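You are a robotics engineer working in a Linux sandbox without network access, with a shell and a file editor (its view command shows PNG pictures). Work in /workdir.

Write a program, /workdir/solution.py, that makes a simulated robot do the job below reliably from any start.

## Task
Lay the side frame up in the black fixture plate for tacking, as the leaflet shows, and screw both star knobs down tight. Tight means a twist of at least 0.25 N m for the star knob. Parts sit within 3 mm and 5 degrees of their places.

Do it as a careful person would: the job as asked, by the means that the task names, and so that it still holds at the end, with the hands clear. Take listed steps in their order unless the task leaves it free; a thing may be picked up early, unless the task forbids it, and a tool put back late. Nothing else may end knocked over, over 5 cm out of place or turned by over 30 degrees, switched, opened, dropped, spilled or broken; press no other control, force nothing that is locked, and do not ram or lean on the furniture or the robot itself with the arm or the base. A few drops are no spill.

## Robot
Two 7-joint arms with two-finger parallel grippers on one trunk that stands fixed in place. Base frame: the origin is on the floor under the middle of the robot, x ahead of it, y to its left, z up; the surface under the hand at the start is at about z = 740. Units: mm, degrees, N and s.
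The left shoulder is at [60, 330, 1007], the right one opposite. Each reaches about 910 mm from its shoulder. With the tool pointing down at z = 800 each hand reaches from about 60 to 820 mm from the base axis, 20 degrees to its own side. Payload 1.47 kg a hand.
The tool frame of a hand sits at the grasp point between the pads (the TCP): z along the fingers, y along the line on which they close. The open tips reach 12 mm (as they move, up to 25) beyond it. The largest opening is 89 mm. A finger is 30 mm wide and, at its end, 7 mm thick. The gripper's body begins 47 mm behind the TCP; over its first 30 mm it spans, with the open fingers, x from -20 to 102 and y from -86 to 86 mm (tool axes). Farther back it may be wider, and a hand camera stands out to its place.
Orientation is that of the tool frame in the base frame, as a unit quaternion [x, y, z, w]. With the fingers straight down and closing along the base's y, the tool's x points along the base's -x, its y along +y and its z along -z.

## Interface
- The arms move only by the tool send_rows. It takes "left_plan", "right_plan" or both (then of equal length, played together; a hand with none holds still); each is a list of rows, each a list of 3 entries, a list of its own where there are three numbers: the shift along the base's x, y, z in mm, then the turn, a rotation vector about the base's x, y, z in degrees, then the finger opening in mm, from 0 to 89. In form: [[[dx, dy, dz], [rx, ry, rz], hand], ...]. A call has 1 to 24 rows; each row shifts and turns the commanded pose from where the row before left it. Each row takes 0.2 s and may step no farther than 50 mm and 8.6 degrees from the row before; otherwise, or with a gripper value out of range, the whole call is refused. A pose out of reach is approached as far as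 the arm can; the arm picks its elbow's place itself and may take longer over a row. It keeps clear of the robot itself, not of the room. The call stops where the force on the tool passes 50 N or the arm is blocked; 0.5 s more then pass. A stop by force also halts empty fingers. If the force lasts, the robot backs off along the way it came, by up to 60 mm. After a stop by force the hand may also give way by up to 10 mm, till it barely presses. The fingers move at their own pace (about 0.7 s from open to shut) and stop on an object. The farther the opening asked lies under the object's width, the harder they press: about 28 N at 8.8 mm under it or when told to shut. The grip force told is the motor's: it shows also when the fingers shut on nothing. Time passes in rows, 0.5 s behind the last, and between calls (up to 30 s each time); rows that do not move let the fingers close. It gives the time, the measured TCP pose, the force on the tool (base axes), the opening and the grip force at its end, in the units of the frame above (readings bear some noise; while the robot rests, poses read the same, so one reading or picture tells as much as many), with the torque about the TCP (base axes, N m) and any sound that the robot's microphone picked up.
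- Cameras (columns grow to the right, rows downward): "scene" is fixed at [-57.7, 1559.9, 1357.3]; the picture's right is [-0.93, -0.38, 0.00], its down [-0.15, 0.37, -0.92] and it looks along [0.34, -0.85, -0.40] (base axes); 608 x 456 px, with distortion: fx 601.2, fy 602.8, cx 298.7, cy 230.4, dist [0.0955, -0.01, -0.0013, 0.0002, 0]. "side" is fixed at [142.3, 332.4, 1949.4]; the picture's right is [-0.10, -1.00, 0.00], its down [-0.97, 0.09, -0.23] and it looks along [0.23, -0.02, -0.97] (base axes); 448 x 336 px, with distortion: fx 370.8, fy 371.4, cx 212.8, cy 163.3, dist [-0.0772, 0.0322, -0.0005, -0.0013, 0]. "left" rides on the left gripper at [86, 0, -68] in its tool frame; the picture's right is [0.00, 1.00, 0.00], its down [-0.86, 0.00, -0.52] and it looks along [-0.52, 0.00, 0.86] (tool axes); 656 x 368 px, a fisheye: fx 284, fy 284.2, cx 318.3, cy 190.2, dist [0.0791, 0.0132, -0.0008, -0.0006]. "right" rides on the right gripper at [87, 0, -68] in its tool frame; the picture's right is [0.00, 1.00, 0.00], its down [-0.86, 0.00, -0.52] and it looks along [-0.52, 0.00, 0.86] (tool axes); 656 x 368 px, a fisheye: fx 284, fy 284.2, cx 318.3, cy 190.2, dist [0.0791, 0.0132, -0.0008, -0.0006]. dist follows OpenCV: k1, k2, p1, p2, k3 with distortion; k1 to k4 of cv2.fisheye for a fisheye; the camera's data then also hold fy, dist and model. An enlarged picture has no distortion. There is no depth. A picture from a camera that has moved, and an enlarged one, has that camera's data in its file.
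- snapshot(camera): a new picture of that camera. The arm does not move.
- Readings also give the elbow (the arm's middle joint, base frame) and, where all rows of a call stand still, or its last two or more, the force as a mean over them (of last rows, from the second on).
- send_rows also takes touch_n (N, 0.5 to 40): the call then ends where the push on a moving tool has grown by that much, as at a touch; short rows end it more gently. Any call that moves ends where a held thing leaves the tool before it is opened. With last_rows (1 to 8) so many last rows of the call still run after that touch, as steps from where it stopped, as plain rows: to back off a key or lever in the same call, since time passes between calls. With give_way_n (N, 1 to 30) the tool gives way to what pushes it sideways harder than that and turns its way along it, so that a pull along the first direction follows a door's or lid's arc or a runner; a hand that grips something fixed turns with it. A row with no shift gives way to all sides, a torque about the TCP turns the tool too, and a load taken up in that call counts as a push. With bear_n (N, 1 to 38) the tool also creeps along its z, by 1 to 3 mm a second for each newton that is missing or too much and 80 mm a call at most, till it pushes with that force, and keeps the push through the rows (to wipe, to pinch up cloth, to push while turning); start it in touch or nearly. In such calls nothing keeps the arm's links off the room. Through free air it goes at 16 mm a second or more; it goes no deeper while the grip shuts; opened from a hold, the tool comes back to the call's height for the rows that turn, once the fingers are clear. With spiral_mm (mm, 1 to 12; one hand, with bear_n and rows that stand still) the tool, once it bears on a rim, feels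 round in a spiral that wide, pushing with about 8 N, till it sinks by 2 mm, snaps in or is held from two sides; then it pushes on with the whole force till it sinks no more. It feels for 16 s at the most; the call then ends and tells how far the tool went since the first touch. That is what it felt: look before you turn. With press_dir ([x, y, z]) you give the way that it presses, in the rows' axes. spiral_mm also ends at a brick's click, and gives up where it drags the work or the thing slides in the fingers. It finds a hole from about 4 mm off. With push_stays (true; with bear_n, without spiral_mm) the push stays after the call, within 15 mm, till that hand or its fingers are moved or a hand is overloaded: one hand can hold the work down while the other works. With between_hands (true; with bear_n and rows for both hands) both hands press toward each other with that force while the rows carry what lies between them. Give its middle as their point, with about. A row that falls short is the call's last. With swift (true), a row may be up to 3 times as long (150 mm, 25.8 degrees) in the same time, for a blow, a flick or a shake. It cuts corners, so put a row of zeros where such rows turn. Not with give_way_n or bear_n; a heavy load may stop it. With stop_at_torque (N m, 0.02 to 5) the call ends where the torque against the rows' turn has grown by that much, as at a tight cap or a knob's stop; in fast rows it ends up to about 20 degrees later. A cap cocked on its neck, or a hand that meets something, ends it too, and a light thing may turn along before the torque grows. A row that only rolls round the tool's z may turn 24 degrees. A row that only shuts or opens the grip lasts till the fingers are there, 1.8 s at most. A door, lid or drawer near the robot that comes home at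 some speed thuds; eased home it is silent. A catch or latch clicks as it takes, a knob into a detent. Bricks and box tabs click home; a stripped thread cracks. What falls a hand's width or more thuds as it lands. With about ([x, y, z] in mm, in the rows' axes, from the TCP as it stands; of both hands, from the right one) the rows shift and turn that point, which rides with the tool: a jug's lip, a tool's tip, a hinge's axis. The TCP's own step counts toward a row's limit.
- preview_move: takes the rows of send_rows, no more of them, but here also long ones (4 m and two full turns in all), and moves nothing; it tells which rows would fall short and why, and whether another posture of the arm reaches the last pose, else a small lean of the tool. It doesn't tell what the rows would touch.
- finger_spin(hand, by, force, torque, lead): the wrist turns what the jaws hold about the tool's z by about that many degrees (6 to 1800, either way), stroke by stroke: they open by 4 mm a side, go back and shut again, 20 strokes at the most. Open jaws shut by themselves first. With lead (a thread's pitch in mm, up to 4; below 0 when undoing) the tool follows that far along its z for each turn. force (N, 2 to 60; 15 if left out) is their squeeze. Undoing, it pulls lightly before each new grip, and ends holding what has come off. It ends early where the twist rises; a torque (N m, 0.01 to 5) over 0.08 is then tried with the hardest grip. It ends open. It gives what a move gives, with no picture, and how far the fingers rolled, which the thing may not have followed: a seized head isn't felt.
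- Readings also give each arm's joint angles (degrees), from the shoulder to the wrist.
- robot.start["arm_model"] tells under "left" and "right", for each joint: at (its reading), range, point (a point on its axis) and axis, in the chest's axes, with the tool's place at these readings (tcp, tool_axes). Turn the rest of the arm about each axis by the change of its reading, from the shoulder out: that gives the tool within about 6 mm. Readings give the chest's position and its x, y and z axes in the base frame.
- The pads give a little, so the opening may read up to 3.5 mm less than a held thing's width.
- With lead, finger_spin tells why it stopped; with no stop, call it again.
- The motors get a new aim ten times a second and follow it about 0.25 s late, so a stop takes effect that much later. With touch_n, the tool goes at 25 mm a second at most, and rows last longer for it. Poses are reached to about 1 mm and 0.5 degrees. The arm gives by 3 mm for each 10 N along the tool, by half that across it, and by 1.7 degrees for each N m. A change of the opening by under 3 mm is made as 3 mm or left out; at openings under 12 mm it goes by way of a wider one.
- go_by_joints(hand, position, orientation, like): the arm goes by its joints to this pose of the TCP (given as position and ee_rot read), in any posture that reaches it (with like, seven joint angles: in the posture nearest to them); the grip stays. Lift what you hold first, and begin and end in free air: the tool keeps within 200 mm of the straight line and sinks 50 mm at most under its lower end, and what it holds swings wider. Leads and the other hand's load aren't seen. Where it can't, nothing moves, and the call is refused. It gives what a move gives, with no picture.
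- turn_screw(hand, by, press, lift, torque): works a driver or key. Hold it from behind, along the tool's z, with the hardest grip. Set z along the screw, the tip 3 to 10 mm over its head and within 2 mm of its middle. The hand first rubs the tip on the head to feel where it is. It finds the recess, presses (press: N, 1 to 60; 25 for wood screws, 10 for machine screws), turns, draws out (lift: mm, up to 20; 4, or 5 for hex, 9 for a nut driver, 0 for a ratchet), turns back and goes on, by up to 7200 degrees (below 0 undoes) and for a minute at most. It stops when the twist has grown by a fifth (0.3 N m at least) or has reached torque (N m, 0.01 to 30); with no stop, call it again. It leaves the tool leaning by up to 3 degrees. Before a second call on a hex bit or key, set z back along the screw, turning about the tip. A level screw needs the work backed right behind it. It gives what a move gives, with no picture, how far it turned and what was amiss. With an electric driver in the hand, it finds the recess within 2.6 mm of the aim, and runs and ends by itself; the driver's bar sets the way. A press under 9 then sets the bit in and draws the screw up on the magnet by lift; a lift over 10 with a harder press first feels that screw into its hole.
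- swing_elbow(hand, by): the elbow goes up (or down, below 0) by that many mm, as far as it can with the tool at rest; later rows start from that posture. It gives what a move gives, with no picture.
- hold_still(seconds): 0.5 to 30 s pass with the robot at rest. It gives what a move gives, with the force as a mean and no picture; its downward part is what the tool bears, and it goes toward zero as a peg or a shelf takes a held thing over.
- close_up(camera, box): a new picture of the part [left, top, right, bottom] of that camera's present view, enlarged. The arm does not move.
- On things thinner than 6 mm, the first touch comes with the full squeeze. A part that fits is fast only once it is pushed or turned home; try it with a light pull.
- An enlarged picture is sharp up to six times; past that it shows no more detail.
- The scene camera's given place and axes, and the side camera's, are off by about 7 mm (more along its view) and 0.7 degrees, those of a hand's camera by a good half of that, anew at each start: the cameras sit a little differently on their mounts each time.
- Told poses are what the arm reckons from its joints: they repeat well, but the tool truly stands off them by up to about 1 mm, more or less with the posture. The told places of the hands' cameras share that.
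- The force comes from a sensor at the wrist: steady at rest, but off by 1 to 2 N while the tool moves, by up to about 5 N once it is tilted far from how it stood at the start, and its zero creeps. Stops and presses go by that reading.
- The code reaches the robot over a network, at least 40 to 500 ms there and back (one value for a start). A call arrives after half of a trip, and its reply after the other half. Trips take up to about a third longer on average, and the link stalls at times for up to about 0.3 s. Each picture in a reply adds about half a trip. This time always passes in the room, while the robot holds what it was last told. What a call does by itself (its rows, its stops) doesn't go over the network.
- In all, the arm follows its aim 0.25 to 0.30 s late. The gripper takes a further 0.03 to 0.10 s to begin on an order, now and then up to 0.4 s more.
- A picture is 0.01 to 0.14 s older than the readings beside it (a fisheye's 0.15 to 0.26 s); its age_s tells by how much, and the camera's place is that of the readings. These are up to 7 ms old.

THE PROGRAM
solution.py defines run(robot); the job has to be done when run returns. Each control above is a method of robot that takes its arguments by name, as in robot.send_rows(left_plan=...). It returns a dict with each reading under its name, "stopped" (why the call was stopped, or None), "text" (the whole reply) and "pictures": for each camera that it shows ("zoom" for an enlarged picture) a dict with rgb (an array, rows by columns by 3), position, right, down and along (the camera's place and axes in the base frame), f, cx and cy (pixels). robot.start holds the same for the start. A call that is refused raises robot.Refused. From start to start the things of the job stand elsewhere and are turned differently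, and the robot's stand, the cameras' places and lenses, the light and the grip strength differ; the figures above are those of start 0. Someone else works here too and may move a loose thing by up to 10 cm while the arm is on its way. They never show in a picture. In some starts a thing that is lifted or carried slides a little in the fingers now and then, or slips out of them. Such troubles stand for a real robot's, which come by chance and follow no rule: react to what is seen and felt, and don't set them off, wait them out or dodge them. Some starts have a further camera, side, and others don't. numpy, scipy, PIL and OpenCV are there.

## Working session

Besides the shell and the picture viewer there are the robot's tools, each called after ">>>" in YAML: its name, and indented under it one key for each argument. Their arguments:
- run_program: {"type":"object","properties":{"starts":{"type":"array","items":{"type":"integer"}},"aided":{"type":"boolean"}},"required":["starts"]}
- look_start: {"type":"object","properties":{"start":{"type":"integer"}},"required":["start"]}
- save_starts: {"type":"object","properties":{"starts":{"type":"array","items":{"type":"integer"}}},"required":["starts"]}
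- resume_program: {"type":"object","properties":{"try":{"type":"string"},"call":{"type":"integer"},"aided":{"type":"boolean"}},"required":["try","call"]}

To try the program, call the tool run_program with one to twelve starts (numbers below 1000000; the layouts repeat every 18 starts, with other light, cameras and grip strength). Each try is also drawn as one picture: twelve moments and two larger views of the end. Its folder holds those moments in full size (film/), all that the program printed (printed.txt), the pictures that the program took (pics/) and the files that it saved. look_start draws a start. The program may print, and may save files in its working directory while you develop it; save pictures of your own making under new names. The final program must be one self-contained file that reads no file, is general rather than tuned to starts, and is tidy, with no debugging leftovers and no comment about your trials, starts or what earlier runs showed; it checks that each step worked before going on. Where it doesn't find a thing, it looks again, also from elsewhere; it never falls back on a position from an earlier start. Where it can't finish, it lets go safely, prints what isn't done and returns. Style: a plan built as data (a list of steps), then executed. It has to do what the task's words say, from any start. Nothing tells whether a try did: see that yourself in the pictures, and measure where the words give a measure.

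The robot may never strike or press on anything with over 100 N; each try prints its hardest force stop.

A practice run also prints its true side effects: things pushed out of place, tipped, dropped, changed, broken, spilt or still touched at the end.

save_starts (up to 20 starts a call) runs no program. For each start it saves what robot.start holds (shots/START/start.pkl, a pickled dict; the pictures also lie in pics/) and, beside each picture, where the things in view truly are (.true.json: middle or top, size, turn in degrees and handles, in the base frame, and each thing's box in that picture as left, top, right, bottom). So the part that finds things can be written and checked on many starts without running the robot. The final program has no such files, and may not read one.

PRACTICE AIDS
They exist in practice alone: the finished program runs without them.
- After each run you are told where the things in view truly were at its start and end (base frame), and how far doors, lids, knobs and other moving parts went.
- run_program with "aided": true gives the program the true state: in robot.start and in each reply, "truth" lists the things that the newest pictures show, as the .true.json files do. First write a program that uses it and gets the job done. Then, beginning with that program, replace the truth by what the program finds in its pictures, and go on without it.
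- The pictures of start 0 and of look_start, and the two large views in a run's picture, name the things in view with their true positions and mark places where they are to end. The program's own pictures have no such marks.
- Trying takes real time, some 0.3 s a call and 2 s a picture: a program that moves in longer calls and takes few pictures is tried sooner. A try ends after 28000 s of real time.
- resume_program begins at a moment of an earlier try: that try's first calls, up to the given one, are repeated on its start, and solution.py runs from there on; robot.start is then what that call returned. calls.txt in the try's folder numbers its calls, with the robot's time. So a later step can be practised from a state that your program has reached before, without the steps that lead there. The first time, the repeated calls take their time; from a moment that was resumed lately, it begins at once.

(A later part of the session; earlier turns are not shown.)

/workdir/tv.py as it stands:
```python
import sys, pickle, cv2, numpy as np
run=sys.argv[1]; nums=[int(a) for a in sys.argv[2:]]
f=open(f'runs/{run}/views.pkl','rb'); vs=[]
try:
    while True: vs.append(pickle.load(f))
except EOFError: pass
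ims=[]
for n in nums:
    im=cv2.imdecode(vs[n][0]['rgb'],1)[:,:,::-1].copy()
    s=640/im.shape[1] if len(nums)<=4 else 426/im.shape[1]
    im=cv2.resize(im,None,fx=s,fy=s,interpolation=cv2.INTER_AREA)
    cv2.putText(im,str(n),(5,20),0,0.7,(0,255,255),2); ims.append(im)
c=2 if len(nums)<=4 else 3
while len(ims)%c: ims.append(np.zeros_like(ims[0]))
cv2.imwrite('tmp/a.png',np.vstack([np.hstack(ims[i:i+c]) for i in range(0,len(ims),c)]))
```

>>> run_program:
  starts: [146,147,148,149,150,151]

```text
start 146: the program ran to its end; ended at 5023 s after 2260 calls; force stops 0; side effects: none; picture: runs/045_start146/film.png
truly, at the start (base frame, mm): locating pin middle [360.0, 42.0, 782.0], turned 161.0 degrees; corner gusset middle [262.0, 514.0, 751.0], turned -99.0 degrees; locating pin middle [567.0, 41.0, 782.0], turned -155.0 degrees; corner gusset middle [390.0, 492.0, 751.0], turned -71.0 degrees; locating pin middle [413.0, -221.0, 782.0], turned -1.0 degrees; corner gusset middle [576.0, 514.0, 751.0], turned -110.0 degrees; locating pin middle [635.0, -171.0, 782.0], turned -29.0 degrees; corner gusset middle [233.0, 237.0, 751.0], turned -35.0 degrees; short cross tube middle [214.0, 35.0, 760.0], turned 85.0 degrees; short cross tube middle [289.0, -43.0, 760.0], turned 92.0 degrees; short cross tube middle [318.0, -295.0, 760.0], turned 7.0 degrees; drilled rail middle [475.0, 608.0, 760.0], turned 0.0 degrees; clamp bar middle [423.0, -92.0, 747.0], turned -83.0 degrees; thrust collar middle [320.0, 330.0, 746.0], turned -2.0 degrees; drilled rail middle [456.0, 693.0, 760.0], turned -5.0 degrees; clamp bar middle [482.0, -53.0, 747.0], turned -91.0 degrees
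truly, at the end (base frame, mm): locating pin middle [535.0, 390.0, 789.0], turned -156.0 degrees; corner gusset middle [515.0, 130.0, 824.0], turned -90.0 degrees; locating pin middle [375.0, 390.0, 789.0], turned -177.0 degrees; corner gusset middle [395.0, 369.0, 824.0], turned 90.0 degrees; locating pin middle [535.0, 110.0, 789.0], turned 28.0 degrees; corner gusset middle [515.0, 370.0, 824.0], turned 0.0 degrees; locating pin middle [375.0, 110.0, 789.0], turned -29.0 degrees; corner gusset middle [395.0, 129.0, 824.0], turned -180.0 degrees; short cross tube middle [456.0, 250.0, 793.0], turned -180.0 degrees; short cross tube middle [454.0, 390.0, 793.0], turned -180.0 degrees; short cross tube middle [455.0, 110.0, 793.0], turned 0.0 degrees; drilled rail middle [535.0, 250.0, 793.0], turned -90.0 degrees; clamp bar middle [455.0, 312.0, 820.0], turned 0.0 degrees; thrust collar middle [454.0, 313.0, 833.0], turned 27.0 degrees; drilled rail middle [375.0, 250.0, 793.0], turned -90.0 degrees; clamp bar middle [454.0, 188.0, 820.0], turned 0.0 degrees
pin (80, 140): the pin was dropped for a test
cross tube (0, 140): the cross tube was dropped for a test
collar (0, 62): the collar was dropped for a test
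collar (0, 62): the right hand does not reach
collar (0, -62): no collar can be taken
collar (0, -62): the fingers did not shut on the collar
collar (0, -62): no collar can be taken
collar (0, -62): no collar can be taken
collar (0, -62): no collar can be taken
collar (0, -62): the fingers did not shut on the collar
collar (0, -62): the fingers did not shut on the collar
collar (0, -62): the fingers did not shut on the collar
collar (0, -62): no collar can be taken
collar (0, -62): no collar can be taken
collar (0, -62): no collar can be taken
collar (0, -62): the fingers did not shut on the collar
collar (0, -62): the fingers did not shut on the collar
collar (0, -62): no collar can be taken
collar (0, -62): no collar can be taken
collar (0, -62): no collar can be taken
collar (0, -62): no collar can be taken
collar (0, -62): no collar can be taken
collar (0, -62): no collar can be taken
collar (0, -62): no collar can be taken
Stopped: too many tries at the collar (0, -62). Not done: collar (0, -62), star knob (0, 62), star knob (0, -62), gusset (80, 140), gusset (80, -140), gusset (-80, 140), gusset (-80, -140)

start 147: the program ran to its end; ended at 3020 s after 1212 calls; force stops 0; side effects: fx pin3 on the floor; picture: runs/045_start147/film.png
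truly, at the start (base frame, mm): locating pin middle [510.0, -71.0, 782.0], turned 91.0 degrees; corner gusset middle [387.0, 535.0, 751.0], turned -93.0 degrees; locating pin middle [767.0, -118.0, 782.0], turned -139.0 degrees; corner gusset middle [490.0, 491.0, 751.0], turned -86.0 degrees; locating pin middle [703.0, 38.0, 782.0], turned -73.0 degrees; corner gusset middle [619.0, 504.0, 751.0], turned 155.0 degrees; locating pin middle [625.0, -221.0, 782.0], turned 130.0 degrees; corner gusset middle [358.0, 243.0, 751.0], turned -135.0 degrees; short cross tube middle [368.0, -16.0, 760.0], turned 0.0 degrees; short cross tube middle [415.0, -80.0, 760.0], turned 0.0 degrees; short cross tube middle [467.0, -141.0, 760.0], turned 2.0 degrees; drilled rail middle [505.0, 610.0, 760.0], turned 0.0 degrees; clamp bar middle [528.0, 33.0, 747.0], turned 178.0 degrees; thrust collar middle [342.0, 344.0, 746.0], turned -85.0 degrees; drilled rail middle [539.0, 732.0, 760.0], turned 10.0 degrees; clamp bar middle [572.0, -80.0, 747.0], turned -90.0 degrees
truly, at the end (base frame, mm): locating pin middle [635.0, 390.0, 789.0], turned 136.0 degrees; corner gusset middle [387.0, 535.0, 751.0], turned -93.0 degrees; locating pin middle [399.0, 324.0, 782.0], turned 129.0 degrees; corner gusset middle [346.0, 99.0, 751.0], turned -45.0 degrees; locating pin middle [635.0, 110.0, 789.0], turned -120.0 degrees; corner gusset middle [619.0, 504.0, 751.0], turned 155.0 degrees; locating pin middle [268.0, 345.0, 9.0], turned 34.0 degrees; corner gusset middle [359.0, 241.0, 751.0], turned -136.0 degrees; short cross tube middle [368.0, -16.0, 760.0], turned 0.0 degrees; short cross tube middle [415.0, -80.0, 760.0], turned 0.0 degrees; short cross tube middle [467.0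, -141.0, 760.0], turned 2.0 degrees; drilled rail middle [505.0, 610.0, 760.0], turned 0.0 degrees; clamp bar middle [528.0, 33.0, 747.0], turned 178.0 degrees; thrust collar middle [341.0, 344.0, 746.0], turned -85.0 degrees; drilled rail middle [539.0, 732.0, 760.0], turned 10.0 degrees; clamp bar middle [572.0, -80.0, 747.0], turned -90.0 degrees
pin (80, 140): the fingers did not shut on the collar
pin (80, -140): the pin was dropped for a test
pin (-80, 140): the pin slipped out of the fingers
pin (-80, 140): the pin is not in its place
pin (-80, 140): the fingers met something on their way to the gusset
pin (-80, 140): the fingers met something on their way to the gusset
pin (-80, 140): the fingers met something on their way to the gusset
pin (-80, 140): the fingers met something on their way to the gusset
pin (-80, 140): the fingers met something on their way to the gusset
pin (-80, 140): the fingers met something on their way to the gusset
pin (-80, 140): the fingers met something on their way to the gusset
pin (-80, 140): the fingers met something on their way to the gusset
pin (-80, 140): the fingers met something on their way to the gusset
pin (-80, 140): the fingers met something on their way to the gusset
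pin (-80, 140): the fingers met something on their way to the gusset
pin (-80, 140): the fingers met something on their way to the gusset
pin (-80, 140): the pin is no longer where it was
pin (-80, 140): the pin slipped out of the fingers
pin (-80, 140): the pin is no longer where it was
Stopped: too many tries at the pin (-80, 140). Not done: pin (-80, 140), pin (-80, -140), rail (80, 0), rail (-80, 0), cross tube (0, 140), cross tube (0, 0), cross tube (0, -140), gusset (80, 140), gusset (80, -140), gusset (-80, 140), gusset (-80, -140), clamp bar (0, 62), clamp bar (0, -62), collar (0, 62), collar (0, -62), star knob (0, 62), star knob (0, -62)

start 148: the program ran to its end; ended at 1612 s after 785 calls; force stops 0; side effects: none; picture: runs/045_start148/film.png
truly, at the start (base frame, mm): locating pin middle [641.0, -264.0, 782.0], turned -43.0 degrees; corner gusset middle [421.0, 524.0, 751.0], turned -101.0 degrees; locating pin middle [608.0, -214.0, 782.0], turned 115.0 degrees; corner gusset middle [739.0, 506.0, 751.0], turned 175.0 degrees; locating pin middle [551.0, 34.0, 782.0], turned 95.0 degrees; corner gusset middle [606.0, 513.0, 751.0], turned 61.0 degrees; locating pin middle [732.0, 71.0, 782.0], turned 175.0 degrees; corner gusset middle [410.0, 278.0, 751.0], turned -76.0 degrees; short cross tube middle [450.0, -14.0, 760.0], turned 1.0 degrees; short cross tube middle [488.0, -89.0, 760.0], turned 0.0 degrees; short cross tube middle [519.0, -194.0, 760.0], turned -111.0 degrees; drilled rail middle [569.0, 612.0, 760.0], turned -1.0 degrees; clamp bar middle [797.0, -103.0, 747.0], turned -50.0 degrees; thrust collar middle [744.0, 292.0, 746.0], turned -99.0 degrees; drilled rail middle [568.0, 731.0, 760.0],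 turned 6.0 degrees; clamp bar middle [633.0, -89.0, 747.0], turned -88.0 degrees
truly, at the end (base frame, mm): locating pin middle [525.0, 109.0, 789.0], turned -15.0 degrees; corner gusset middle [665.0, 130.0, 824.0], turned -90.0 degrees; locating pin middle [526.0, 390.0, 789.0], turned 135.0 degrees; corner gusset middle [546.0, 370.0, 824.0], turned 90.0 degrees; locating pin middle [685.0, 390.0, 789.0], turned 126.0 degrees; corner gusset middle [666.0, 369.0, 824.0], turned 1.0 degrees; locating pin middle [685.0, 110.0, 789.0], turned 175.0 degrees; corner gusset middle [545.0, 129.0, 824.0], turned 180.0 degrees; short cross tube middle [606.0, 390.0, 793.0], turned 0.0 degrees; short cross tube middle [606.0, 249.0, 793.0], turned 0.0 degrees; short cross tube middle [605.0, 109.0, 793.0], turned 0.0 degrees; drilled rail middle [686.0, 250.0, 793.0], turned -90.0 degrees; clamp bar middle [605.0, 187.0, 820.0], turned 0.0 degrees; thrust collar middle [606.0, 312.0, 833.0], turned -117.0 degrees; drilled rail middle [525.0, 249.0, 793.0], turned -90.0 degrees; clamp bar middle [605.0, 311.0, 820.0], turned 0.0 degrees
rail (-80, 0): the rail was dropped for a test
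gusset (-80, 140): the gusset was dropped for a test
collar (0, 62): the collar was dropped for a test
collar (0, 62): the collar is not in its place
star knob (0, -62): the star knob slipped out of the fingers

start 149: the program ran to its end; ended at 3060 s after 1271 calls; force stops 1, the hardest at 50 N; side effects: none; picture: runs/045_start149/film.png
truly, at the start (base frame, mm): locating pin middle [687.0, 105.0, 782.0], turned 22.0 degrees; corner gusset middle [389.0, 351.0, 751.0], turned 10.0 degrees; locating pin middle [383.0, 56.0, 782.0], turned -106.0 degrees; corner gusset middle [508.0, 400.0, 751.0], turned -109.0 degrees; locating pin middle [403.0, -255.0, 782.0], turned -71.0 degrees; corner gusset middle [620.0, 421.0, 751.0], turned -88.0 degrees; locating pin middle [506.0, -146.0, 782.0], turned 171.0 degrees; corner gusset middle [374.0, 136.0, 751.0], turned 169.0 degrees; short cross tube middle [428.0, -383.0, 760.0], turned -119.0 degrees; short cross tube middle [399.0, -97.0, 760.0], turned -4.0 degrees; short cross tube middle [742.0, -332.0, 760.0], turned -177.0 degrees; drilled rail middle [469.0, 508.0, 760.0], turned -2.0 degrees; clamp bar middle [325.0, -245.0, 747.0], turned -93.0 degrees; thrust collar middle [311.0, 301.0, 746.0], turned 113.0 degrees; drilled rail middle [492.0, 600.0, 760.0], turned 178.0 degrees; clamp bar middle [572.0, -219.0, 747.0], turned -90.0 degrees
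truly, at the end (base frame, mm): locating pin middle [475.0, 290.0, 789.0], turned -146.0 degrees; corner gusset middle [616.0, 271.0, 824.0], turned 0.0 degrees; locating pin middle [475.0, 11.0, 789.0], turned 113.0 degrees; corner gusset middle [614.0, 29.0, 824.0], turned -90.0 degrees; locating pin middle [635.0, 290.0, 789.0], turned -12.0 degrees; corner gusset middle [495.0, 31.0, 824.0], turned -180.0 degrees; locating pin middle [635.0, 10.0, 789.0], turned -171.0 degrees; corner gusset middle [495.0, 270.0, 824.0], turned 90.0 degrees; short cross tube middle [554.0, 10.0, 793.0], turned 0.0 degrees; short cross tube middle [555.0, 290.0, 793.0], turned 0.0 degrees; short cross tube middle [556.0, 150.0, 793.0], turned -180.0 degrees; drilled rail middle [636.0, 149.0, 793.0], turned -90.0 degrees; clamp bar middle [555.0, 213.0, 820.0], turned 1.0 degrees; thrust collar middle [554.0, 212.0, 833.0], turned 112.0 degrees; drilled rail middle [474.0, 151.0, 793.0], turned 90.0 degrees; clamp bar middle [556.0, 89.0, 820.0], turned 0.0 degrees
rail (-80, 0): the rail was dropped for a test
rail (-80, 0): the rail did not go home
rail (-80, 0): the rail is not in its place
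rail (-80, 0): the rail did not go home
rail (-80, 0): the rail is not in its place
rail (-80, 0): the rail did not go home
rail (-80, 0): the rail is no longer where it was
rail (-80, 0): the rail is not in its place
rail (-80, 0): the rail did not go home
rail (-80, 0): the rail is not in its place
rail (-80, 0): the rail did not go home
rail (-80, 0): the rail is not in its place
rail (-80, 0): the fingers met something on their way to the rail
rail (-80, 0): the rail is no longer where it was
cross tube (0, 0): the cross tube was dropped for a test
gusset (-80, -140): the gusset was dropped for a test
clamp bar (0, 62): the clamp bar was dropped for a test

start 150: the program ran to its end; ended at 1552 s after 695 calls; force stops 0; side effects: none; picture: runs/045_start150/film.png
truly, at the start (base frame, mm): locating pin middle [589.0, 113.0, 782.0], turned -92.0 degrees; corner gusset middle [265.0, 488.0, 751.0], turned -33.0 degrees; locating pin middle [411.0, -275.0, 782.0], turned 119.0 degrees; corner gusset middle [391.0, 506.0, 751.0], turned -74.0 degrees; locating pin middle [554.0, 26.0, 782.0], turned 60.0 degrees; corner gusset middle [584.0, 496.0, 751.0], turned 178.0 degrees; locating pin middle [580.0, -233.0, 782.0], turned 95.0 degrees; corner gusset middle [279.0, 247.0, 751.0], turned -131.0 degrees; short cross tube middle [282.0, -7.0, 760.0], turned -5.0 degrees; short cross tube middle [314.0, -129.0, 760.0], turned 9.0 degrees; short cross tube middle [321.0, -226.0, 760.0], turned 141.0 degrees; drilled rail middle [402.0, 603.0, 760.0], turned 1.0 degrees; clamp bar middle [423.0, -88.0, 747.0], turned -95.0 degrees; thrust collar middle [486.0, 520.0, 746.0], turned 107.0 degrees; drilled rail middle [446.0, 785.0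, 760.0], turned 139.0 degrees; clamp bar middle [469.0, -86.0, 747.0], turned -90.0 degrees
truly, at the end (base frame, mm): locating pin middle [375.0, 390.0, 789.0], turned -62.0 degrees; corner gusset middle [395.0, 371.0, 824.0], turned 90.0 degrees; locating pin middle [535.0, 390.0, 789.0], turned 179.0 degrees; corner gusset middle [514.0, 371.0, 824.0], turned 0.0 degrees; locating pin middle [535.0, 111.0, 789.0], turned 59.0 degrees; corner gusset middle [515.0, 131.0, 824.0], turned -90.0 degrees; locating pin middle [375.0, 111.0, 789.0], turned 106.0 degrees; corner gusset middle [396.0, 131.0, 824.0], turned 180.0 degrees; short cross tube middle [456.0, 251.0, 793.0], turned 0.0 degrees; short cross tube middle [456.0, 111.0, 793.0], turned 0.0 degrees; short cross tube middle [455.0, 390.0, 793.0], turned 180.0 degrees; drilled rail middle [535.0, 251.0, 793.0], turned -90.0 degrees; clamp bar middle [455.0, 313.0, 820.0], turned 0.0 degrees; thrust collar middle [455.0, 313.0, 833.0], turned 77.0 degrees; drilled rail middle [375.0, 251.0, 793.0], turned 90.0 degrees; clamp bar middle [456.0, 189.0, 820.0], turned 0.0 degrees
cross tube (0, 140): the cross tube was dropped for a test
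clamp bar (0, -62): the fingers did not shut on the clamp bar
clamp bar (0, -62): the clamp bar was dropped for a test

start 151: the program ran to its end; ended at 1626 s after 699 calls; force stops 0; side effects: none; picture: runs/045_start151/film.png
truly, at the start (base frame, mm): locating pin middle [607.0, -104.0, 782.0], turned -140.0 degrees; corner gusset middle [276.0, 517.0, 751.0], turned 77.0 degrees; locating pin middle [498.0, -71.0, 782.0], turned 20.0 degrees; corner gusset middle [380.0, 529.0, 751.0], turned -91.0 degrees; locating pin middle [230.0, -216.0, 782.0], turned 137.0 degrees; corner gusset middle [557.0, 497.0, 751.0], turned -142.0 degrees; locating pin middle [473.0, -174.0, 782.0], turned -130.0 degrees; corner gusset middle [266.0, 259.0, 751.0], turned 2.0 degrees; short cross tube middle [323.0, -20.0, 760.0], turned 7.0 degrees; short cross tube middle [281.0, -146.0, 760.0], turned 9.0 degrees; short cross tube middle [375.0, -271.0, 760.0], turned 167.0 degrees; drilled rail middle [397.0, 608.0, 760.0], turned 0.0 degrees; clamp bar middle [419.0, -64.0, 747.0], turned -93.0 degrees; thrust collar middle [227.0, 400.0, 746.0], turned 128.0 degrees; drilled rail middle [448.0, 726.0, 760.0], turned -1.0 degrees; clamp bar middle [622.0, 35.0, 747.0], turned -91.0 degrees
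truly, at the end (base frame, mm): locating pin middle [375.0, 110.0, 789.0], turned -141.0 degrees; corner gusset middle [515.0, 370.0, 824.0], turned 0.0 degrees; locating pin middle [535.0, 110.0, 789.0], turned 35.0 degrees; corner gusset middle [516.0, 130.0, 824.0], turned -90.0 degrees; locating pin middle [535.0, 390.0, 789.0], turned -148.0 degrees; corner gusset middle [396.0, 370.0, 824.0], turned 90.0 degrees; locating pin middle [375.0, 390.0, 789.0], turned 45.0 degrees; corner gusset middle [394.0, 130.0, 824.0], turned -180.0 degrees; short cross tube middle [455.0, 250.0, 793.0], turned 0.0 degrees; short cross tube middle [456.0, 110.0, 793.0], turned 0.0 degrees; short cross tube middle [455.0, 390.0, 793.0], turned -180.0 degrees; drilled rail middle [535.0, 249.0, 793.0], turned -90.0 degrees; clamp bar middle [455.0, 311.0, 820.0], turned 0.0 degrees; thrust collar middle [455.0, 188.0, 833.0], turned 84.0 degrees; drilled rail middle [375.0, 251.0, 793.0], turned -90.0 degrees; clamp bar middle [456.0, 188.0, 820.0], turned 180.0 degrees
pin (-80, 140): the pin was dropped for a test
clamp bar (0, -62): the clamp bar slipped out of the fingers
collar (0, 62): the collar was dropped for a test
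```

```bash
cd /workdir; cat tr.sh seg.sh; grep -vE '^\[[0-9|]+\]     \.|VIEW|FIT ' runs/045_start146/trace.txt | sed -n '/STEP collar (0, 62)/,$p' | cut -c1-200 | head -90
```

```text
#!/bin/bash
# tr.sh RUN [from [to]]: events of a run by call number
grep -v '    \. \|VIEW\|\[\] \[\]$\|FIT sight\|LOWER.*True' runs/$1/trace.txt | awk -F'[|\\]]' -v a=${2:-0} -v b=${3:-99999} '$2>=a && $2<=b' | sed 's/  */ /g; s/\[ /[/g; s/ (the readings.*//' | cut -c1-${4:-190}
#!/bin/bash
# seg.sh run from to : trace lines between call numbers
awk -F'[][|]' -v a=$2 -v b=$3 '$3>=a && $3<=b' runs/$1/trace.txt | grep -v "SPY" | sed 's/  */ /g; s/stopped in row//; s/(left hand)://; s/the force on the tool changed.*/TOUCH/; s/the torque grew.*/TORQUE/' | cut -c1-${4:-150}
[1231|535] STEP collar (0, 62)
[1245|539] MOVE collar left direct 1.6 pick [212.8 -62.8 767.4 105.    0. ] 36 put [454.6 311.6 854.4 164.8   0. ] 36
[1270|551] INJECTED collar [445.7 224.9 891.5 153.2   0.4]
[1270|551] TROUBLE the collar was dropped for a test
[1290|562] FIND collar [] []
[1290|562] SPOT collar [88, 89, 90] [437.7 208.9 780. ]
[1308|572] FIND collar [] []
[1308|572] ANY collar [91, 92, 93, 94] spot [437.7 208.9 780. ] sure 0.33 mid [454.91 187.05 832.71] z [-0.05  0.03  1.  ] truth None None None
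[1308|572] ANY collar [91, 92, 93, 94] spot [437.7 208.9 780. ] sure 0.35 mid [458.03 188.8  839.7 ] z [-0.3   0.88  0.36] truth None None None
[1308|572] SPOT collar [88, 89, 90] None
[1331|580] STRUCK collar [318.5 330.9 740.   -0.    0. ]
[1331|580] FIND collar [] []
[1331|580] SPOT collar [95, 96, 97] None
[1331|580] SPOT collar [95, 96, 97] None
[1356|592] FIND collar [(320.0, 329.0, -0.0)] [1.0]
[1356|592] SPOT collar [98, 99, 100] None
[1356|592] SPOT collar [98, 99, 100] None
[1383|603] FIND collar [] []
[1383|603] SPOT collar [101, 102, 103] None
[1383|603] SPOT collar [101, 102, 103] None
[1406|614] FIND collar [] []
[1406|614] SPOT collar [104, 105, 106] None
[1406|614] SPOT collar [104, 105, 106] None
[1428|623] FIND collar [] []
[1428|623] SPOT collar [107, 108, 109] None
[1428|623] SPOT collar [107, 108, 109] None
[1445|633] FIND collar [] []
[1445|633] SPOT collar [110, 111, 112] None
[1445|633] SPOT collar [110, 111, 112] None
[1459|643] FIND collar [] [0.19, 0.12]
[1459|643] SPOT collar [113, 114, 115] None
[1459|643] SPOT collar [113, 114, 115] None
[1479|652] FIND collar [] []
[1479|652] SPOT collar [116, 117, 118] None
[1479|652] SPOT collar [116, 117, 118] None
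[1506|665] FIND collar [] []
[1506|665] SPOT collar [119, 120, 121] None
[1506|665] SPOT collar [119, 120, 121] None
[1527|676] FIND collar [] []
[1527|676] SPOT collar [122, 123, 124] None
[1527|676] SPOT collar [122, 123, 124] None
[1545|686] FIND collar [] []
[1545|686] SPOT collar [125, 126, 127] None
[1545|686] SPOT collar [125, 126, 127] None
[1556|691] SHORT [ 242.2  213.4 1007.4 -108.5   31. ] 16 "hort by 9.0 mm and 7.0 degrees)\nright joints allow a turn about the tool's z of: [50.0, -60.0]\nchest position: [0.0, 0.1, 1007.0]\nchest axe
[1558|692] SHORT [ 242.2  213.4 1007.4 -108.5   31. ] 15 " arm; short by 8.0 mm and 7.0 degrees)\nright joints allow a turn about the tool's z of: [40.0, -60.0]\nchest position: [0.0, 0.1, 1007.0]\nch
[1559|693] SHORT [ 242.2  213.4 1007.4 -108.5   31. ] 15 " arm; short by 8.0 mm and 7.0 degrees)\nright joints allow a turn about the tool's z of: [40.0, -60.0]\nchest position: [0.0, 0.1, 1007.0]\nch
[1559|693] TROUBLE the right hand does not reach
[1559|693] DRIVE the right hand does not reach goal [ 242.2  213.4 1007.4 -108.5   31. ] n 15 [ 71.45  -0.3    0.   123.11   0.01  26.18  -0.01]
[1560|694] SHORT [ 221.5  229.9 1007.4 -148.5   31. ] 24 "arm; short by 12.0 mm and 6.0 degrees)\nright joints allow a turn about the tool's z of: [40.0, -60.0]\nchest position: [0.0, 0.1, 1007.0]\nch
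[1562|695] SHORT [ 221.5  229.9 1007.4 -148.5   31. ] 24 "arm; short by 12.0 mm and 6.0 degrees)\nright joints allow a turn about the tool's z of: [40.0, -60.0]\nchest position: [0.0, 0.1, 1007.0]\nch
[1563|696] SHORT [ 221.5  229.9 1007.4 -148.5   31. ] 24 "arm; short by 12.0 mm and 6.0 degrees)\nright joints allow a turn about the tool's z of: [40.0, -60.0]\nchest position: [0.0, 0.1, 1007.0]\nch
[1563|696] TROUBLE the right hand does not reach
[1563|696] DRIVE the right hand does not reach goal [ 221.5  229.9 1007.4 -148.5   31. ] n 24 [ 80.58   6.69   0.   110.44 -32.6   46.3   68.56]
[1575|703] FIND collar [] []
[1575|703] SPOT collar [128, 129, 130] None
[1575|703] SPOT collar [128, 129, 130] None
[1596|712] FIND collar [] []
[1596|712] SPOT collar [131, 132, 133] None
[1596|712] SPOT collar [131, 132, 133] None
[1623|725] FIND collar [] []
[1623|725] SPOT collar [134, 135, 136] None
[1623|725] SPOT collar [134, 135, 136] None
[1647|736] FIND collar [] []
[1647|736] SPOT collar [137, 138, 139] None
[1647|736] SPOT collar [137, 138, 139] None
[1673|749] FIND collar [] []
[1673|749] SPOT collar [140, 141, 142] None
[1673|749] SPOT collar [140, 141, 142] None
[1690|760] FIND collar [] []
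[1690|760] SPOT collar [143, 144, 145] None
[1690|760] SPOT collar [143, 144, 145] None
[1714|772] FIND collar [] []
[1714|772] SPOT collar [146, 147, 148] None
[1714|772] SPOT collar [146, 147, 148] None
[1738|783] FIND collar [] []
[1738|783] SPOT collar [149, 150, 151] None
[1738|783] SPOT collar [149, 150, 151] None
[1758|792] FIND collar [] []
[1758|792] SPOT collar [152, 153, 154] None
[1758|792] SPOT collar [152, 153, 154] None
[1791|795] MOVE collar right direct 25.9 pick [308.5 330.8 770.9 180.   19. ] 36 put [ 444.5  308.   857.9 -150.    19. ] 36
[1822|796] SHORT [308.5 330.8 825.9 180.   19. ] 9 "arm; short by 9.0 mm and 6.0 degrees)\nright joints allow a turn about the tool's z of: [80.0, -250.0]\nchest position: [0.0, 0.1, 1007.0]\nchest ax
[1823|797] SHORT [308.5 330.8 825.9 180.   19. ] 9 "arm; short by 8.0 mm and 6.0 degrees)\nright joints allow a turn about the tool's z of: [20.0, -250.0]\nchest position: [0.0, 0.1, 1007.0]\nchest ax
[1824|798] SHORT [308.5 330.8 825.9 180.   19. ] 9 "arm; short by 8.0 mm and 6.0 degrees)\nright joints allow a turn about the tool's z of: [20.0, -250.0]\nchest position: [0.0, 0.1, 1007.0]\nchest ax
[1824|798] TROUBLE the right hand does not reach
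[1824|798] DRIVE the right hand does not reach goal [308.5 330.8 825.9 180.   19. ] n 8 [ 74.55  53.13   0.    63.43 -21.26  59.97  84.73]
[1856|800] MOVE collar right direct 29.2 pick [308.6 330.9 770.9  -0.   19. ] 36 put [444.5 308.  857.9  30.   19. ] 36
[1904|812] LOWER collar False off [ 0.55 -0.55 20.18  0.08  0.15 -0.04]
[1910|814] LOWER collar True off [ 0.14 -0.91  0.11 -0.02 -1.15 -0.11]
```

View /workdir/runs/045_start146/film.png

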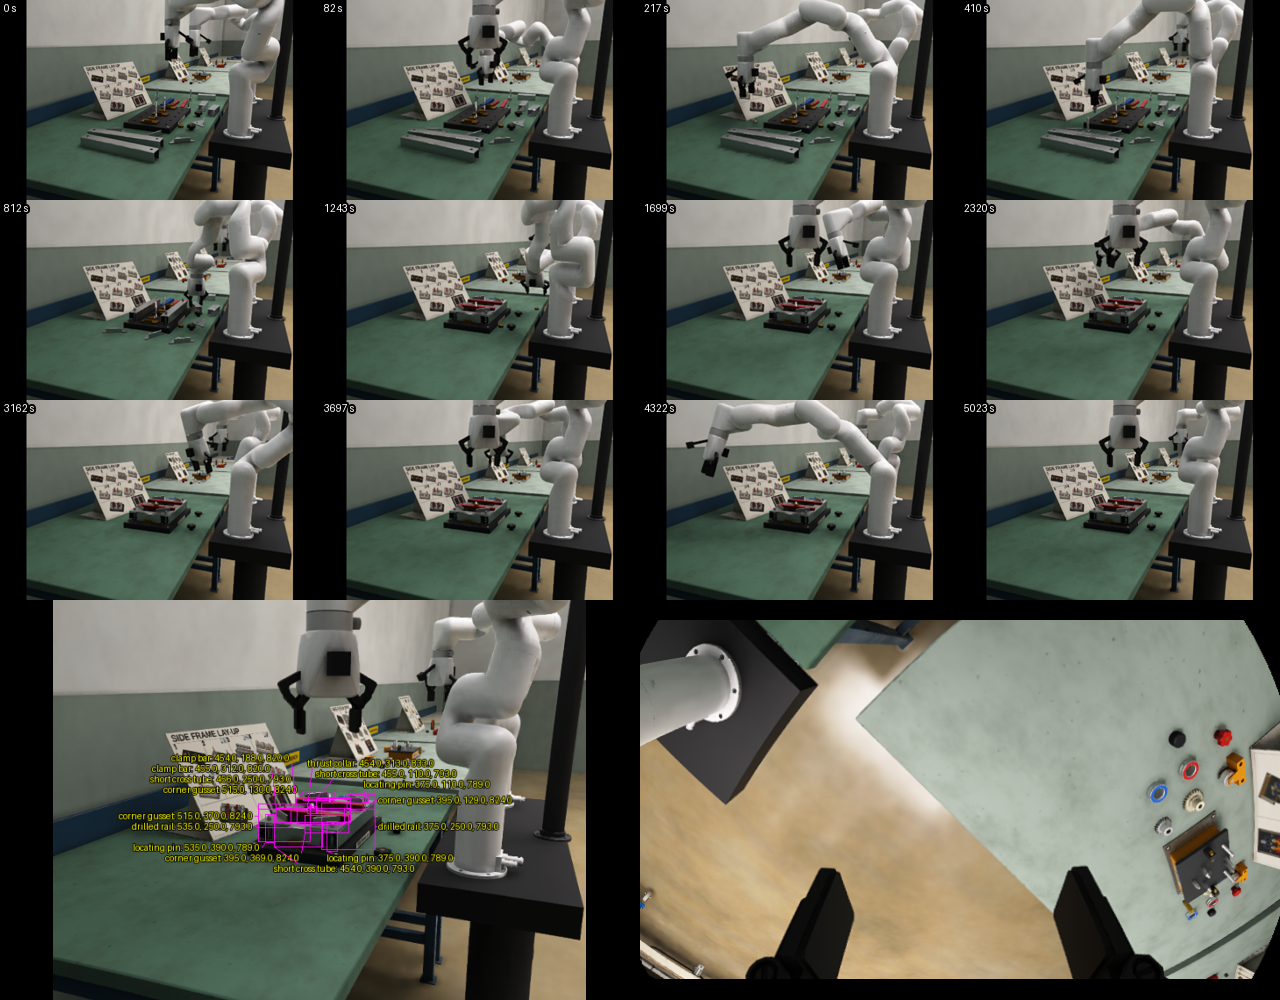

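```bash
cd /workdir && python3 tv.py 045_start146 91 92 93 94; ./tr.sh 045_start146 814 1400 | grep -v 'SPOT.*None\|SHORT' | head -60
```

```text
[1921|821] STEP collar (0, -62)
[1931|829] SPOT collar [159, 160, 161] [434.19 209.27 790. ]
[1954|840] ANY collar [162, 163, 164, 165] spot [434.19 209.27 790. ] sure 0.37 mid [440.14 211.04 779.97] z [0.82 0.06 0.57] truth None None None
[1954|840] ANY collar [162, 163, 164, 165] spot [434.19 209.27 790. ] sure 0.37 mid [440.27 210.35 780.71] z [0.83 0.01 0.56] truth None None None
[1954|840] TIPPED collar [435.2 210.7 776.5 -101.3 55.3] z [0.82 0.06 0.57] [162, 163, 164, 165]
[1954|840] TROUBLE no collar can be taken
[2002|854] SPOT collar [166, 167, 168] [436.14 207.04 790. ]
[2020|864] ANY collar [169, 170, 171, 172] spot [436.14 207.04 790. ] sure 0.33 mid [454.64 187.1 832.82] z [-0.04 0.07 1. ] truth None None None
[2020|864] ANY collar [169, 170, 171, 172] spot [436.14 207.04 790. ] sure 0.35 mid [458.35 188.33 839.84] z [-0.18 0.93 0.32] truth None None None
[2020|864] TIPPED collar [459.4 182.7 837.9 51.8 71.5] z [-0.18 0.93 0.32] [169, 170, 171, 172]
[2020|864] MOVE collar left ASIDE 56.1 pick [456.2 199.6 858.5 101.2 31.5] 36 put [450. 19.6 770.6 90. 20. ] 36
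[2049|873] TROUBLE the fingers did not shut on the collar
[2072|885] SPOT collar [173, 174, 175] [434.6 207.6 790. ]
[2090|895] ANY collar [176, 177, 178, 179] spot [434.6 207.6 790. ] sure 0.33 mid [453.97 187.48 832.65] z [-0.02 0.07 1. ] truth None None None
[2090|895] ANY collar [176, 177, 178, 179] spot [434.6 207.6 790. ] sure 0.32 mid [454.1 187.02 833.01] z [-0.08 0.04 1. ] truth None None None
[2242|966] FIND collar [] [0.16, 0.09]
[2342|1016] TROUBLE the right hand does not reach
[2342|1016] DRIVE the right hand does not reach goal [242.2 213.4 1007.4 -108.5 31. ] n 15 [71.45 -0.3 0. 123.11 0.01 26.18 -0.01]
[2347|1019] TROUBLE the right hand does not reach
[2347|1019] DRIVE the right hand does not reach goal [221.5 229.9 1007.4 -148.5 31. ] n 24 [80.58 6.69 0. 110.44 -32.6 46.3 68.56]
[2538|1113] TROUBLE no collar can be taken
[2559|1123] SPOT collar [240, 241, 242] [434.19 209.27 790. ]
[2582|1134] ANY collar [243, 244, 245, 246] spot [434.19 209.27 790. ] sure 0.37 mid [440.53 210.65 780.5 ] z [0.83 0.07 0.55] truth None None None
[2582|1134] ANY collar [243, 244, 245, 246] spot [434.19 209.27 790. ] sure 0.37 mid [440.14 210.84 780.64] z [0.83 -0. 0.55] truth None None None
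[2582|1134] TIPPED collar [435.1 210.9 777.3 115.2 56.4] z [0.83 -0. 0.55] [243, 244, 245, 246]
[2582|1134] TROUBLE no collar can be taken
[2634|1148] SPOT collar [247, 248, 249] [436.14 206.84 790. ]
[2652|1158] ANY collar [250, 251, 252, 253] spot [436.14 206.84 790. ] sure 0.32 mid [454.4 187.3 832.93] z [-0.03 0.1 0.99] truth None None None
[2652|1158] ANY collar [250, 251, 252, 253] spot [436.14 206.84 790. ] sure 0.35 mid [442.27 213.47 778.82] z [-0.1 0.91 0.4 ] truth None None None
[3044|1343] FIND collar [] [0.1, 0.1]
[3113|1376] TROUBLE no collar can be taken
[3162|1399] SPOT collar [317, 318, 319] [446.46 206.11 770. ]
```

View /workdir/tmp/a.png

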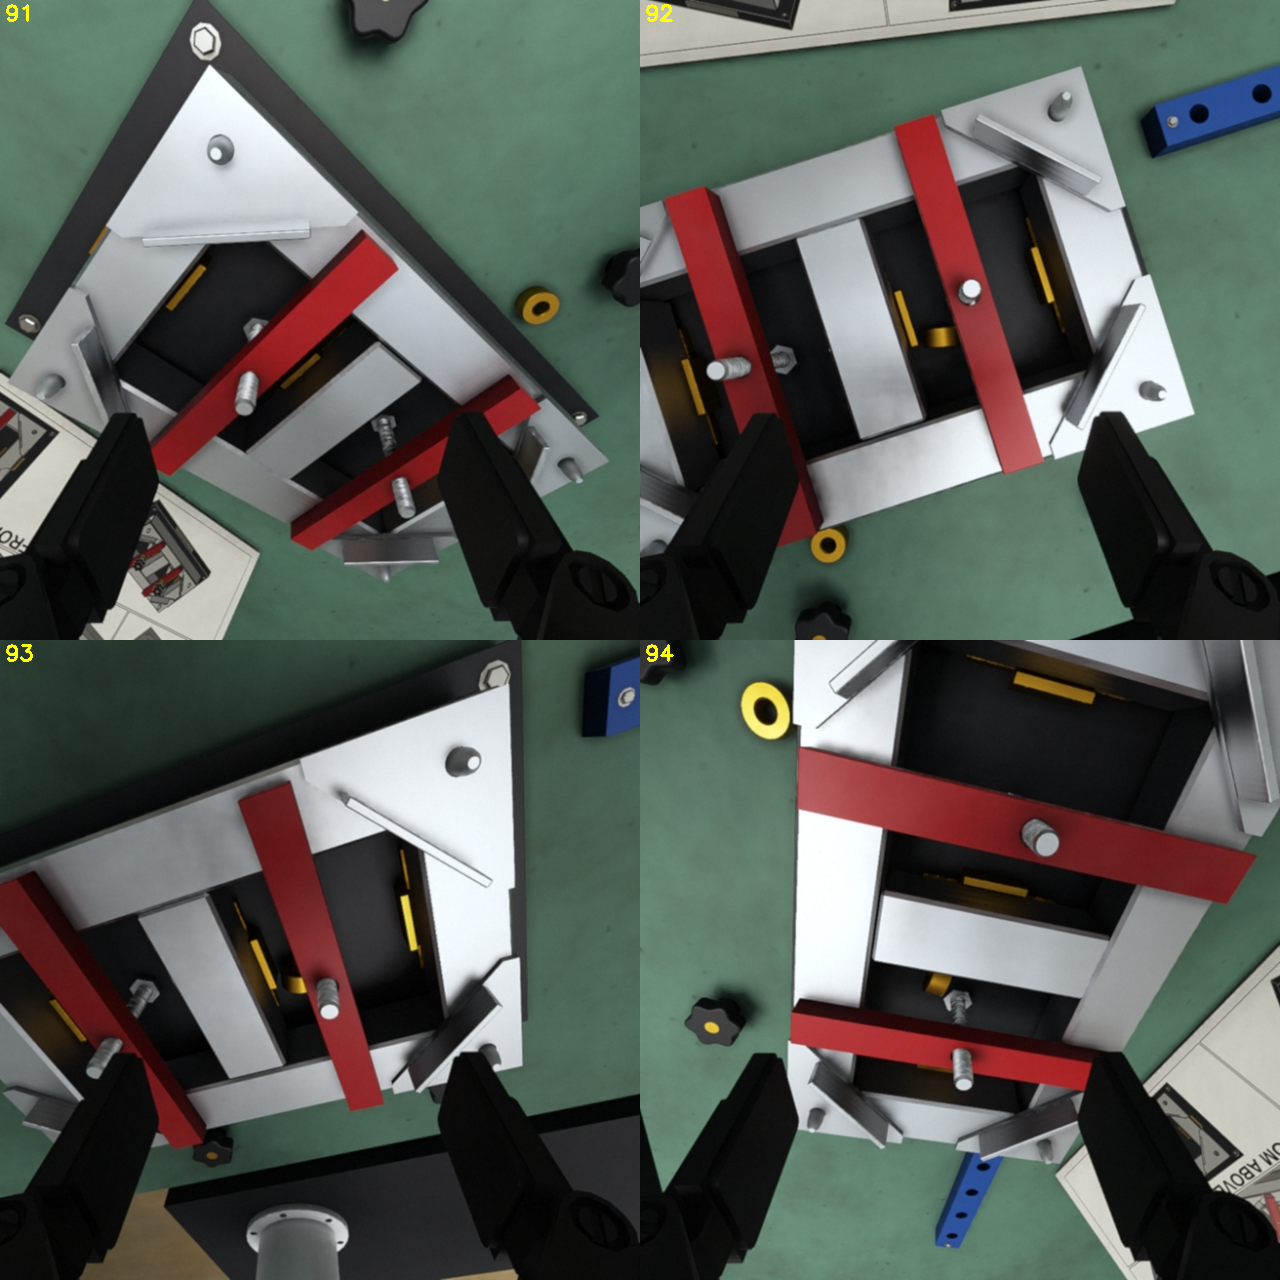

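```bash
cd /workdir && ./tr.sh 045_start147 50 900 | grep -v 'SPOT.*None\|SHORT' | head -100
```

```text
[123|51] FIT refit COLLAR view 16 d [-1.02 -0.13 0. 0. 0. 0. ] sup [0.96 1. ]
[123|51] MOVE collar left ASIDE 20.4 pick [417.3 377.3 767.4 180. 0. ] 36 put [368.9 403.5 767.4 150. 0. ] 36
[128|53] FIT refit COLLAR view 17 d [0.22 -1.11 0. 0. 0. 0. ] sup [0.62 1. ]
[136|57] TROUBLE the fingers did not shut on the collar
[157|69] FIND collar [(378.0, 427.0, -0.0)] [0.98]
[169|73] FIT refit PIN view 21 d [1.86 1.91 0. 0. 0. 0. ] sup [0.92 1. ]
[169|73] MOVE pin left direct 0.1 pick [510.6 -70.8 802.8 135. 0. ] 21 put [635.8 390.7 809.8 180. 0. ] 21
[173|75] FIT refit PIN view 22 d [0.38 -0.05 0. 0. 0. 0. ] sup [0.92 1. ]
[205|92] STEP pin (80, -140)
[211|94] FIT refit PIN view 24 d [2.33 1.48 0. 0. 0. 0. ] sup [0.94 1. ]
[211|94] MOVE pin left direct 5.1 pick [701.2 40. 805.9 150. 15. ] 21 put [633.4 112. 812.9 150. 15. ] 21
[214|96] FIT refit PIN view 25 d [-0.78 -2.27 0. 0. 0. 0. ] sup [0.86 1. ]
[227|104] INJECTED pin [715. 63. 845. 150.1 14.7]
[227|104] TROUBLE the pin was dropped for a test
[240|115] FIND pin [] [0.4, 0.18, 0.17, 0.14, 0.14, 0.12]
[240|115] SPOT pin [26, 27, 28] [723. 95. 755.]
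[263|126] FIND pin [] [0.46, 0.38, 0.32, 0.13, 0.11, 0.03]
[263|126] ANY pin [29, 30, 31, 32] spot [723. 95. 755.] sure 0.5 mid [722.69 112.84 749.81] z [-0.03 1. -0.09] truth None None None
[263|126] ANY pin [29, 30, 31, 32] spot [723. 95. 755.] sure 0.49 mid [722.98 113.12 749.27] z [-0.05 1. -0.07] truth None None None
[263|126] TIPPED pin [724. 71. 753.6 -93.6 84.8] z [-0.03 1. -0.09] [29, 30, 31, 32]
[263|126] MOVE pin left ASIDE 45.9 pick [723.2 105.4 772.4 91.7 55.2] 33 put [381.1 89.1 772.5 30. 40. ] 33
[330|144] FIT refit PIN view 33 d [0.42 -0.31 0. 0. 0. 0. ] sup [0.92 1. ]
[330|144] MOVE pin left direct 0.1 pick [400.5 99.9 802.8 150. 0. ] 21 put [635.6 110.7 809.8 165. 0. ] 21
[333|146] FIT refit PIN view 34 d [-0.15 0.39 0. 0. 0. 0. ] sup [0.81 1. ]
[364|162] STEP pin (-80, 140)
[369|164] FIT refit PIN view 36 d [1.89 0.16 0. 0. 0. 0. ] sup [0.97 1. ]
[369|164] MOVE pin left direct 9.3 pick [622.9 -217.9 807. 135. 27. ] 21 put [472.6 387.6 814. -135. 27. ] 21
[372|166] FIT refit PIN view 37 d [-0.71 -1.13 0. 0. 0. 0. ] sup [0.86 1. ]
[393|176] TROUBLE the pin slipped out of the fingers
[393|176] DRIVE the pin slipped out of the fingers goal [472.7 387.7 871.9 -135. 27. ] n 32 [-4.83 -10.45 0. 151.75 -45.62 24.16 79.9 ]
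[409|186] TROUBLE the pin is not in its place
[426|196] FIND pin [] [0.14, 0.12, 0.1, 0.09, 0.05, 0.04]
[426|196] SPOT pin [41, 42, 43] [455.8 466.81 745. ]
[441|206] FIND pin [] [0.4, 0.26, 0.21, 0.2, 0.12, 0.07]
[441|206] ANY pin [44, 45, 46, 47] spot [455.8 466.81 745. ] sure 0.36 mid [478.57 492.21 748.07] z [-0.7 -0.71 -0.1 ] truth None None None
[441|206] ANY pin [44, 45, 46, 47] spot [455.8 466.81 745. ] sure 0.36 mid [478.12 490.47 748.12] z [-0.72 -0.69 -0.1 ] truth None None None
[441|206] TIPPED pin [508.3 519.4 752.1 -135.7 84.5] z [-0.72 -0.69 -0.1 ] [44, 45, 46, 47]
[441|206] MOVE pin left ASIDE 93.1 pick [495.3 503.9 771.9 -135.7 7.3] 33 put [400. 304.3 774.7 -90. 3. ] 33
[516|229] STRUCK gusset [512.8 472. 740. 138.9 0. ]
[516|229] FIND gusset [] [0.45, 0.25, 0.09, 0.08, 0.08, 0.07]
[516|229] FIND pin [] [0.32, 0.21, 0.21, 0.14, 0.13, 0.05]
[516|229] SPOT gusset [48, 49, 50] [412. 321. 775.]
[533|239] FIND gusset [] [0.43, 0.26, 0.23, 0.13, 0.13, 0.13]
[533|239] FIND pin [] [0.38, 0.33, 0.27, 0.25, 0.23, 0.21]
[533|239] ANY gusset [51, 52, 53, 54] spot [412. 321. 775.] sure 0.56 mid [420.34 298.4 771.81] z [-0.31 0.25 0.92] truth None None None
[533|239] ANY gusset [51, 52, 53, 54] spot [412. 321. 775.] sure 0.56 mid [420. 297.86 771.36] z [-0.3 0.23 0.92] truth None None None
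[533|239] TIPPED gusset [425.9 295.3 762. 176.5 22.4] z [-0.3 0.23 0.92] [51, 52, 53, 54]
[533|239] MOVE gusset left ASIDE 29.1 pick [386.3 302.1 780.6 -89.2 22.4] 15 put [343.1 100. 770.6 -90. 0. ] 15
[566|243] TROUBLE the fingers met something on their way to the gusset
[585|254] FIND gusset [] [0.39, 0.27, 0.22, 0.16, 0.14, 0.1]
[585|254] FIND pin [] [0.15, 0.15, 0.13, 0.1, 0.1, 0.05]
[585|254] SPOT gusset [55, 56, 57] [414.31 306.09 775. ]
[602|264] FIND gusset [] [0.43, 0.25, 0.15, 0.14, 0.13, 0.1]
[602|264] FIND pin [] [0.34, 0.33, 0.25, 0.21, 0.2, 0.19]
[602|264] ANY gusset [58, 59, 60, 61] spot [414.31 306.09 775. ] sure 0.55 mid [420.2 298.48 770.73] z [-0.3 0.24 0.92] truth None None None
[602|264] ANY gusset [58, 59, 60, 61] spot [414.31 306.09 775. ] sure 0.57 mid [420.18 298.14 772.03] z [-0.31 0.24 0.92] truth None None None
[602|264] TIPPED gusset [426.2 295.6 762.8 176.8 23. ] z [-0.31 0.24 0.92] [58, 59, 60, 61]
[602|264] MOVE gusset left ASIDE 34.6 pick [384.8 303.3 785.5 91.4 23. ] 15 put [343.1 100. 775.6 90. 0. ] 15
[642|269] TROUBLE the fingers met something on their way to the gusset
[664|281] FIND gusset [] [0.35, 0.27, 0.22, 0.17, 0.14, 0.1]
[664|281] FIND pin [] [0.17, 0.13, 0.12, 0.1, 0.09, 0.07]
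[664|281] SPOT gusset [62, 63, 64] [412.82 311.33 785. ]
[682|291] FIND gusset [] [0.45, 0.24, 0.23, 0.2, 0.15, 0.1]
[682|291] FIND pin [] [0.36, 0.26, 0.23, 0.19, 0.15, 0.15]
[682|291] ANY gusset [65, 66, 67, 68] spot [412.82 311.33 785. ] sure 0.55 mid [420.36 298.23 771.48] z [-0.31 0.23 0.92] truth None None None
[682|291] ANY gusset [65, 66, 67, 68] spot [412.82 311.33 785. ] sure 0.57 mid [420.39 298.58 771.91] z [-0.32 0.25 0.91] truth None None None
[682|291] TIPPED gusset [426.5 295.9 762.7 177. 24.1] z [-0.32 0.25 0.91] [65, 66, 67, 68]
[682|291] MOVE gusset left ASIDE 39.1 pick [385.5 309.4 782.5 -88. 39.4] 15 put [343.1 106. 774.6 -90. 20. ] 15
[720|295] TROUBLE the fingers met something on their way to the gusset
[739|306] FIND gusset [] [0.34, 0.27, 0.18, 0.15, 0.15, 0.09]
[739|306] FIND pin [] [0.2, 0.18, 0.13, 0.13, 0.12, 0.11]
[739|306] SPOT gusset [69, 70, 71] [413.51 309.37 785. ]
[756|316] FIND gusset [] [0.43, 0.19, 0.19, 0.14, 0.14, 0.11]
[756|316] FIND pin [] [0.35, 0.34, 0.31, 0.26, 0.17, 0.17]
[756|316] ANY gusset [72, 73, 74, 75] spot [413.51 309.37 785. ] sure 0.56 mid [420.47 298.43 771.66] z [-0.33 0.24 0.91] truth None None None
[756|316] ANY gusset [72, 73, 74, 75] spot [413.51 309.37 785. ] sure 0.55 mid [420.31 297.92 771.61] z [-0.33 0.23 0.91] truth None None None
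[756|316] TIPPED gusset [426.6 295.9 762.5 176.8 24.1] z [-0.33 0.24 0.91] [72, 73, 74, 75]
[756|316] MOVE gusset left ASIDE 41.9 pick [385.1 294.4 784.4 91.7 24.6] 15 put [408.8 793.1 773.3 -180. 30. ] 15
[798|321] TROUBLE the fingers met something on their way to the gusset
[820|333] FIND gusset [] [0.45, 0.43, 0.25, 0.22, 0.13, 0.1]
[820|333] FIND pin [] [0.22, 0.16, 0.13, 0.1, 0.07, 0.05]
[820|333] SPOT gusset [76, 77, 78] [413.13 306.41 785. ]
[838|343] FIND gusset [] [0.45, 0.32, 0.24, 0.21, 0.2, 0.15]
[838|343] FIND pin [] [0.38, 0.31, 0.27, 0.26, 0.21, 0.13]
[838|343] ANY gusset [79, 80, 81, 82] spot [413.13 306.41 785. ] sure 0.56 mid [420.66 298.09 771.81] z [-0.31 0.23 0.92] truth None None None
[838|343] ANY gusset [79, 80, 81, 82] spot [413.13 306.41 785. ] sure 0.56 mid [420.76 297.57 771.68] z [-0.3 0.23 0.92] truth None None None
[838|343] TIPPED gusset [426.6 295.7 762.5 177.2 22.7] z [-0.31 0.23 0.92] [79, 80, 81, 82]
[838|343] MOVE gusset left ASIDE 44.7 pick [383.1 276.9 794. -88.5 19.3] 15 put [343.1 72.6 778.3 -90. 20. ] 15
[876|347] TROUBLE the fingers met something on their way to the gusset
[895|359] FIND gusset [] [0.46, 0.42, 0.32, 0.25, 0.15, 0.13]
[895|359] FIND pin [] [0.28, 0.19, 0.18, 0.14, 0.13, 0.12]
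[895|359] SPOT gusset [83, 84, 85] [407.12 264.87 745. ]
[912|369] FIND gusset [] [0.37, 0.3, 0.13, 0.1, 0.06, 0.05]
[912|369] FIND pin [] [0.26, 0.25, 0.19, 0.19, 0.1, 0.06]
[912|369] ANY gusset [86, 87, 88, 89] spot [407.12 264.87 745. ] sure 0.56 mid [421.08 298.27 772.19] z [-0.33 0.22 0.92] truth None None None
[912|369] ANY gusset [86, 87, 88, 89] spot [407.12 264.87 745. ] sure 0.57 mid [420.99 298.22 772.34] z [-0.32 0.23 0.92] truth None None None
[912|369] TIPPED gusset [427.1 295.8 763.1 177.2 23.3] z [-0.32 0.23 0.92] [86, 87, 88, 89]
[912|369] MOVE gusset right ASIDE 46.2 pick [385.4 300. 785.9 -88.3 19.3] 15 put [431.4 -223.9 775.4 -150. 10. ] 15
[962|375] TROUBLE the fingers met something on their way to the gusset
[973|384] FIND gusset [] [0.4, 0.39, 0.24, 0.13, 0.12, 0.08]
```

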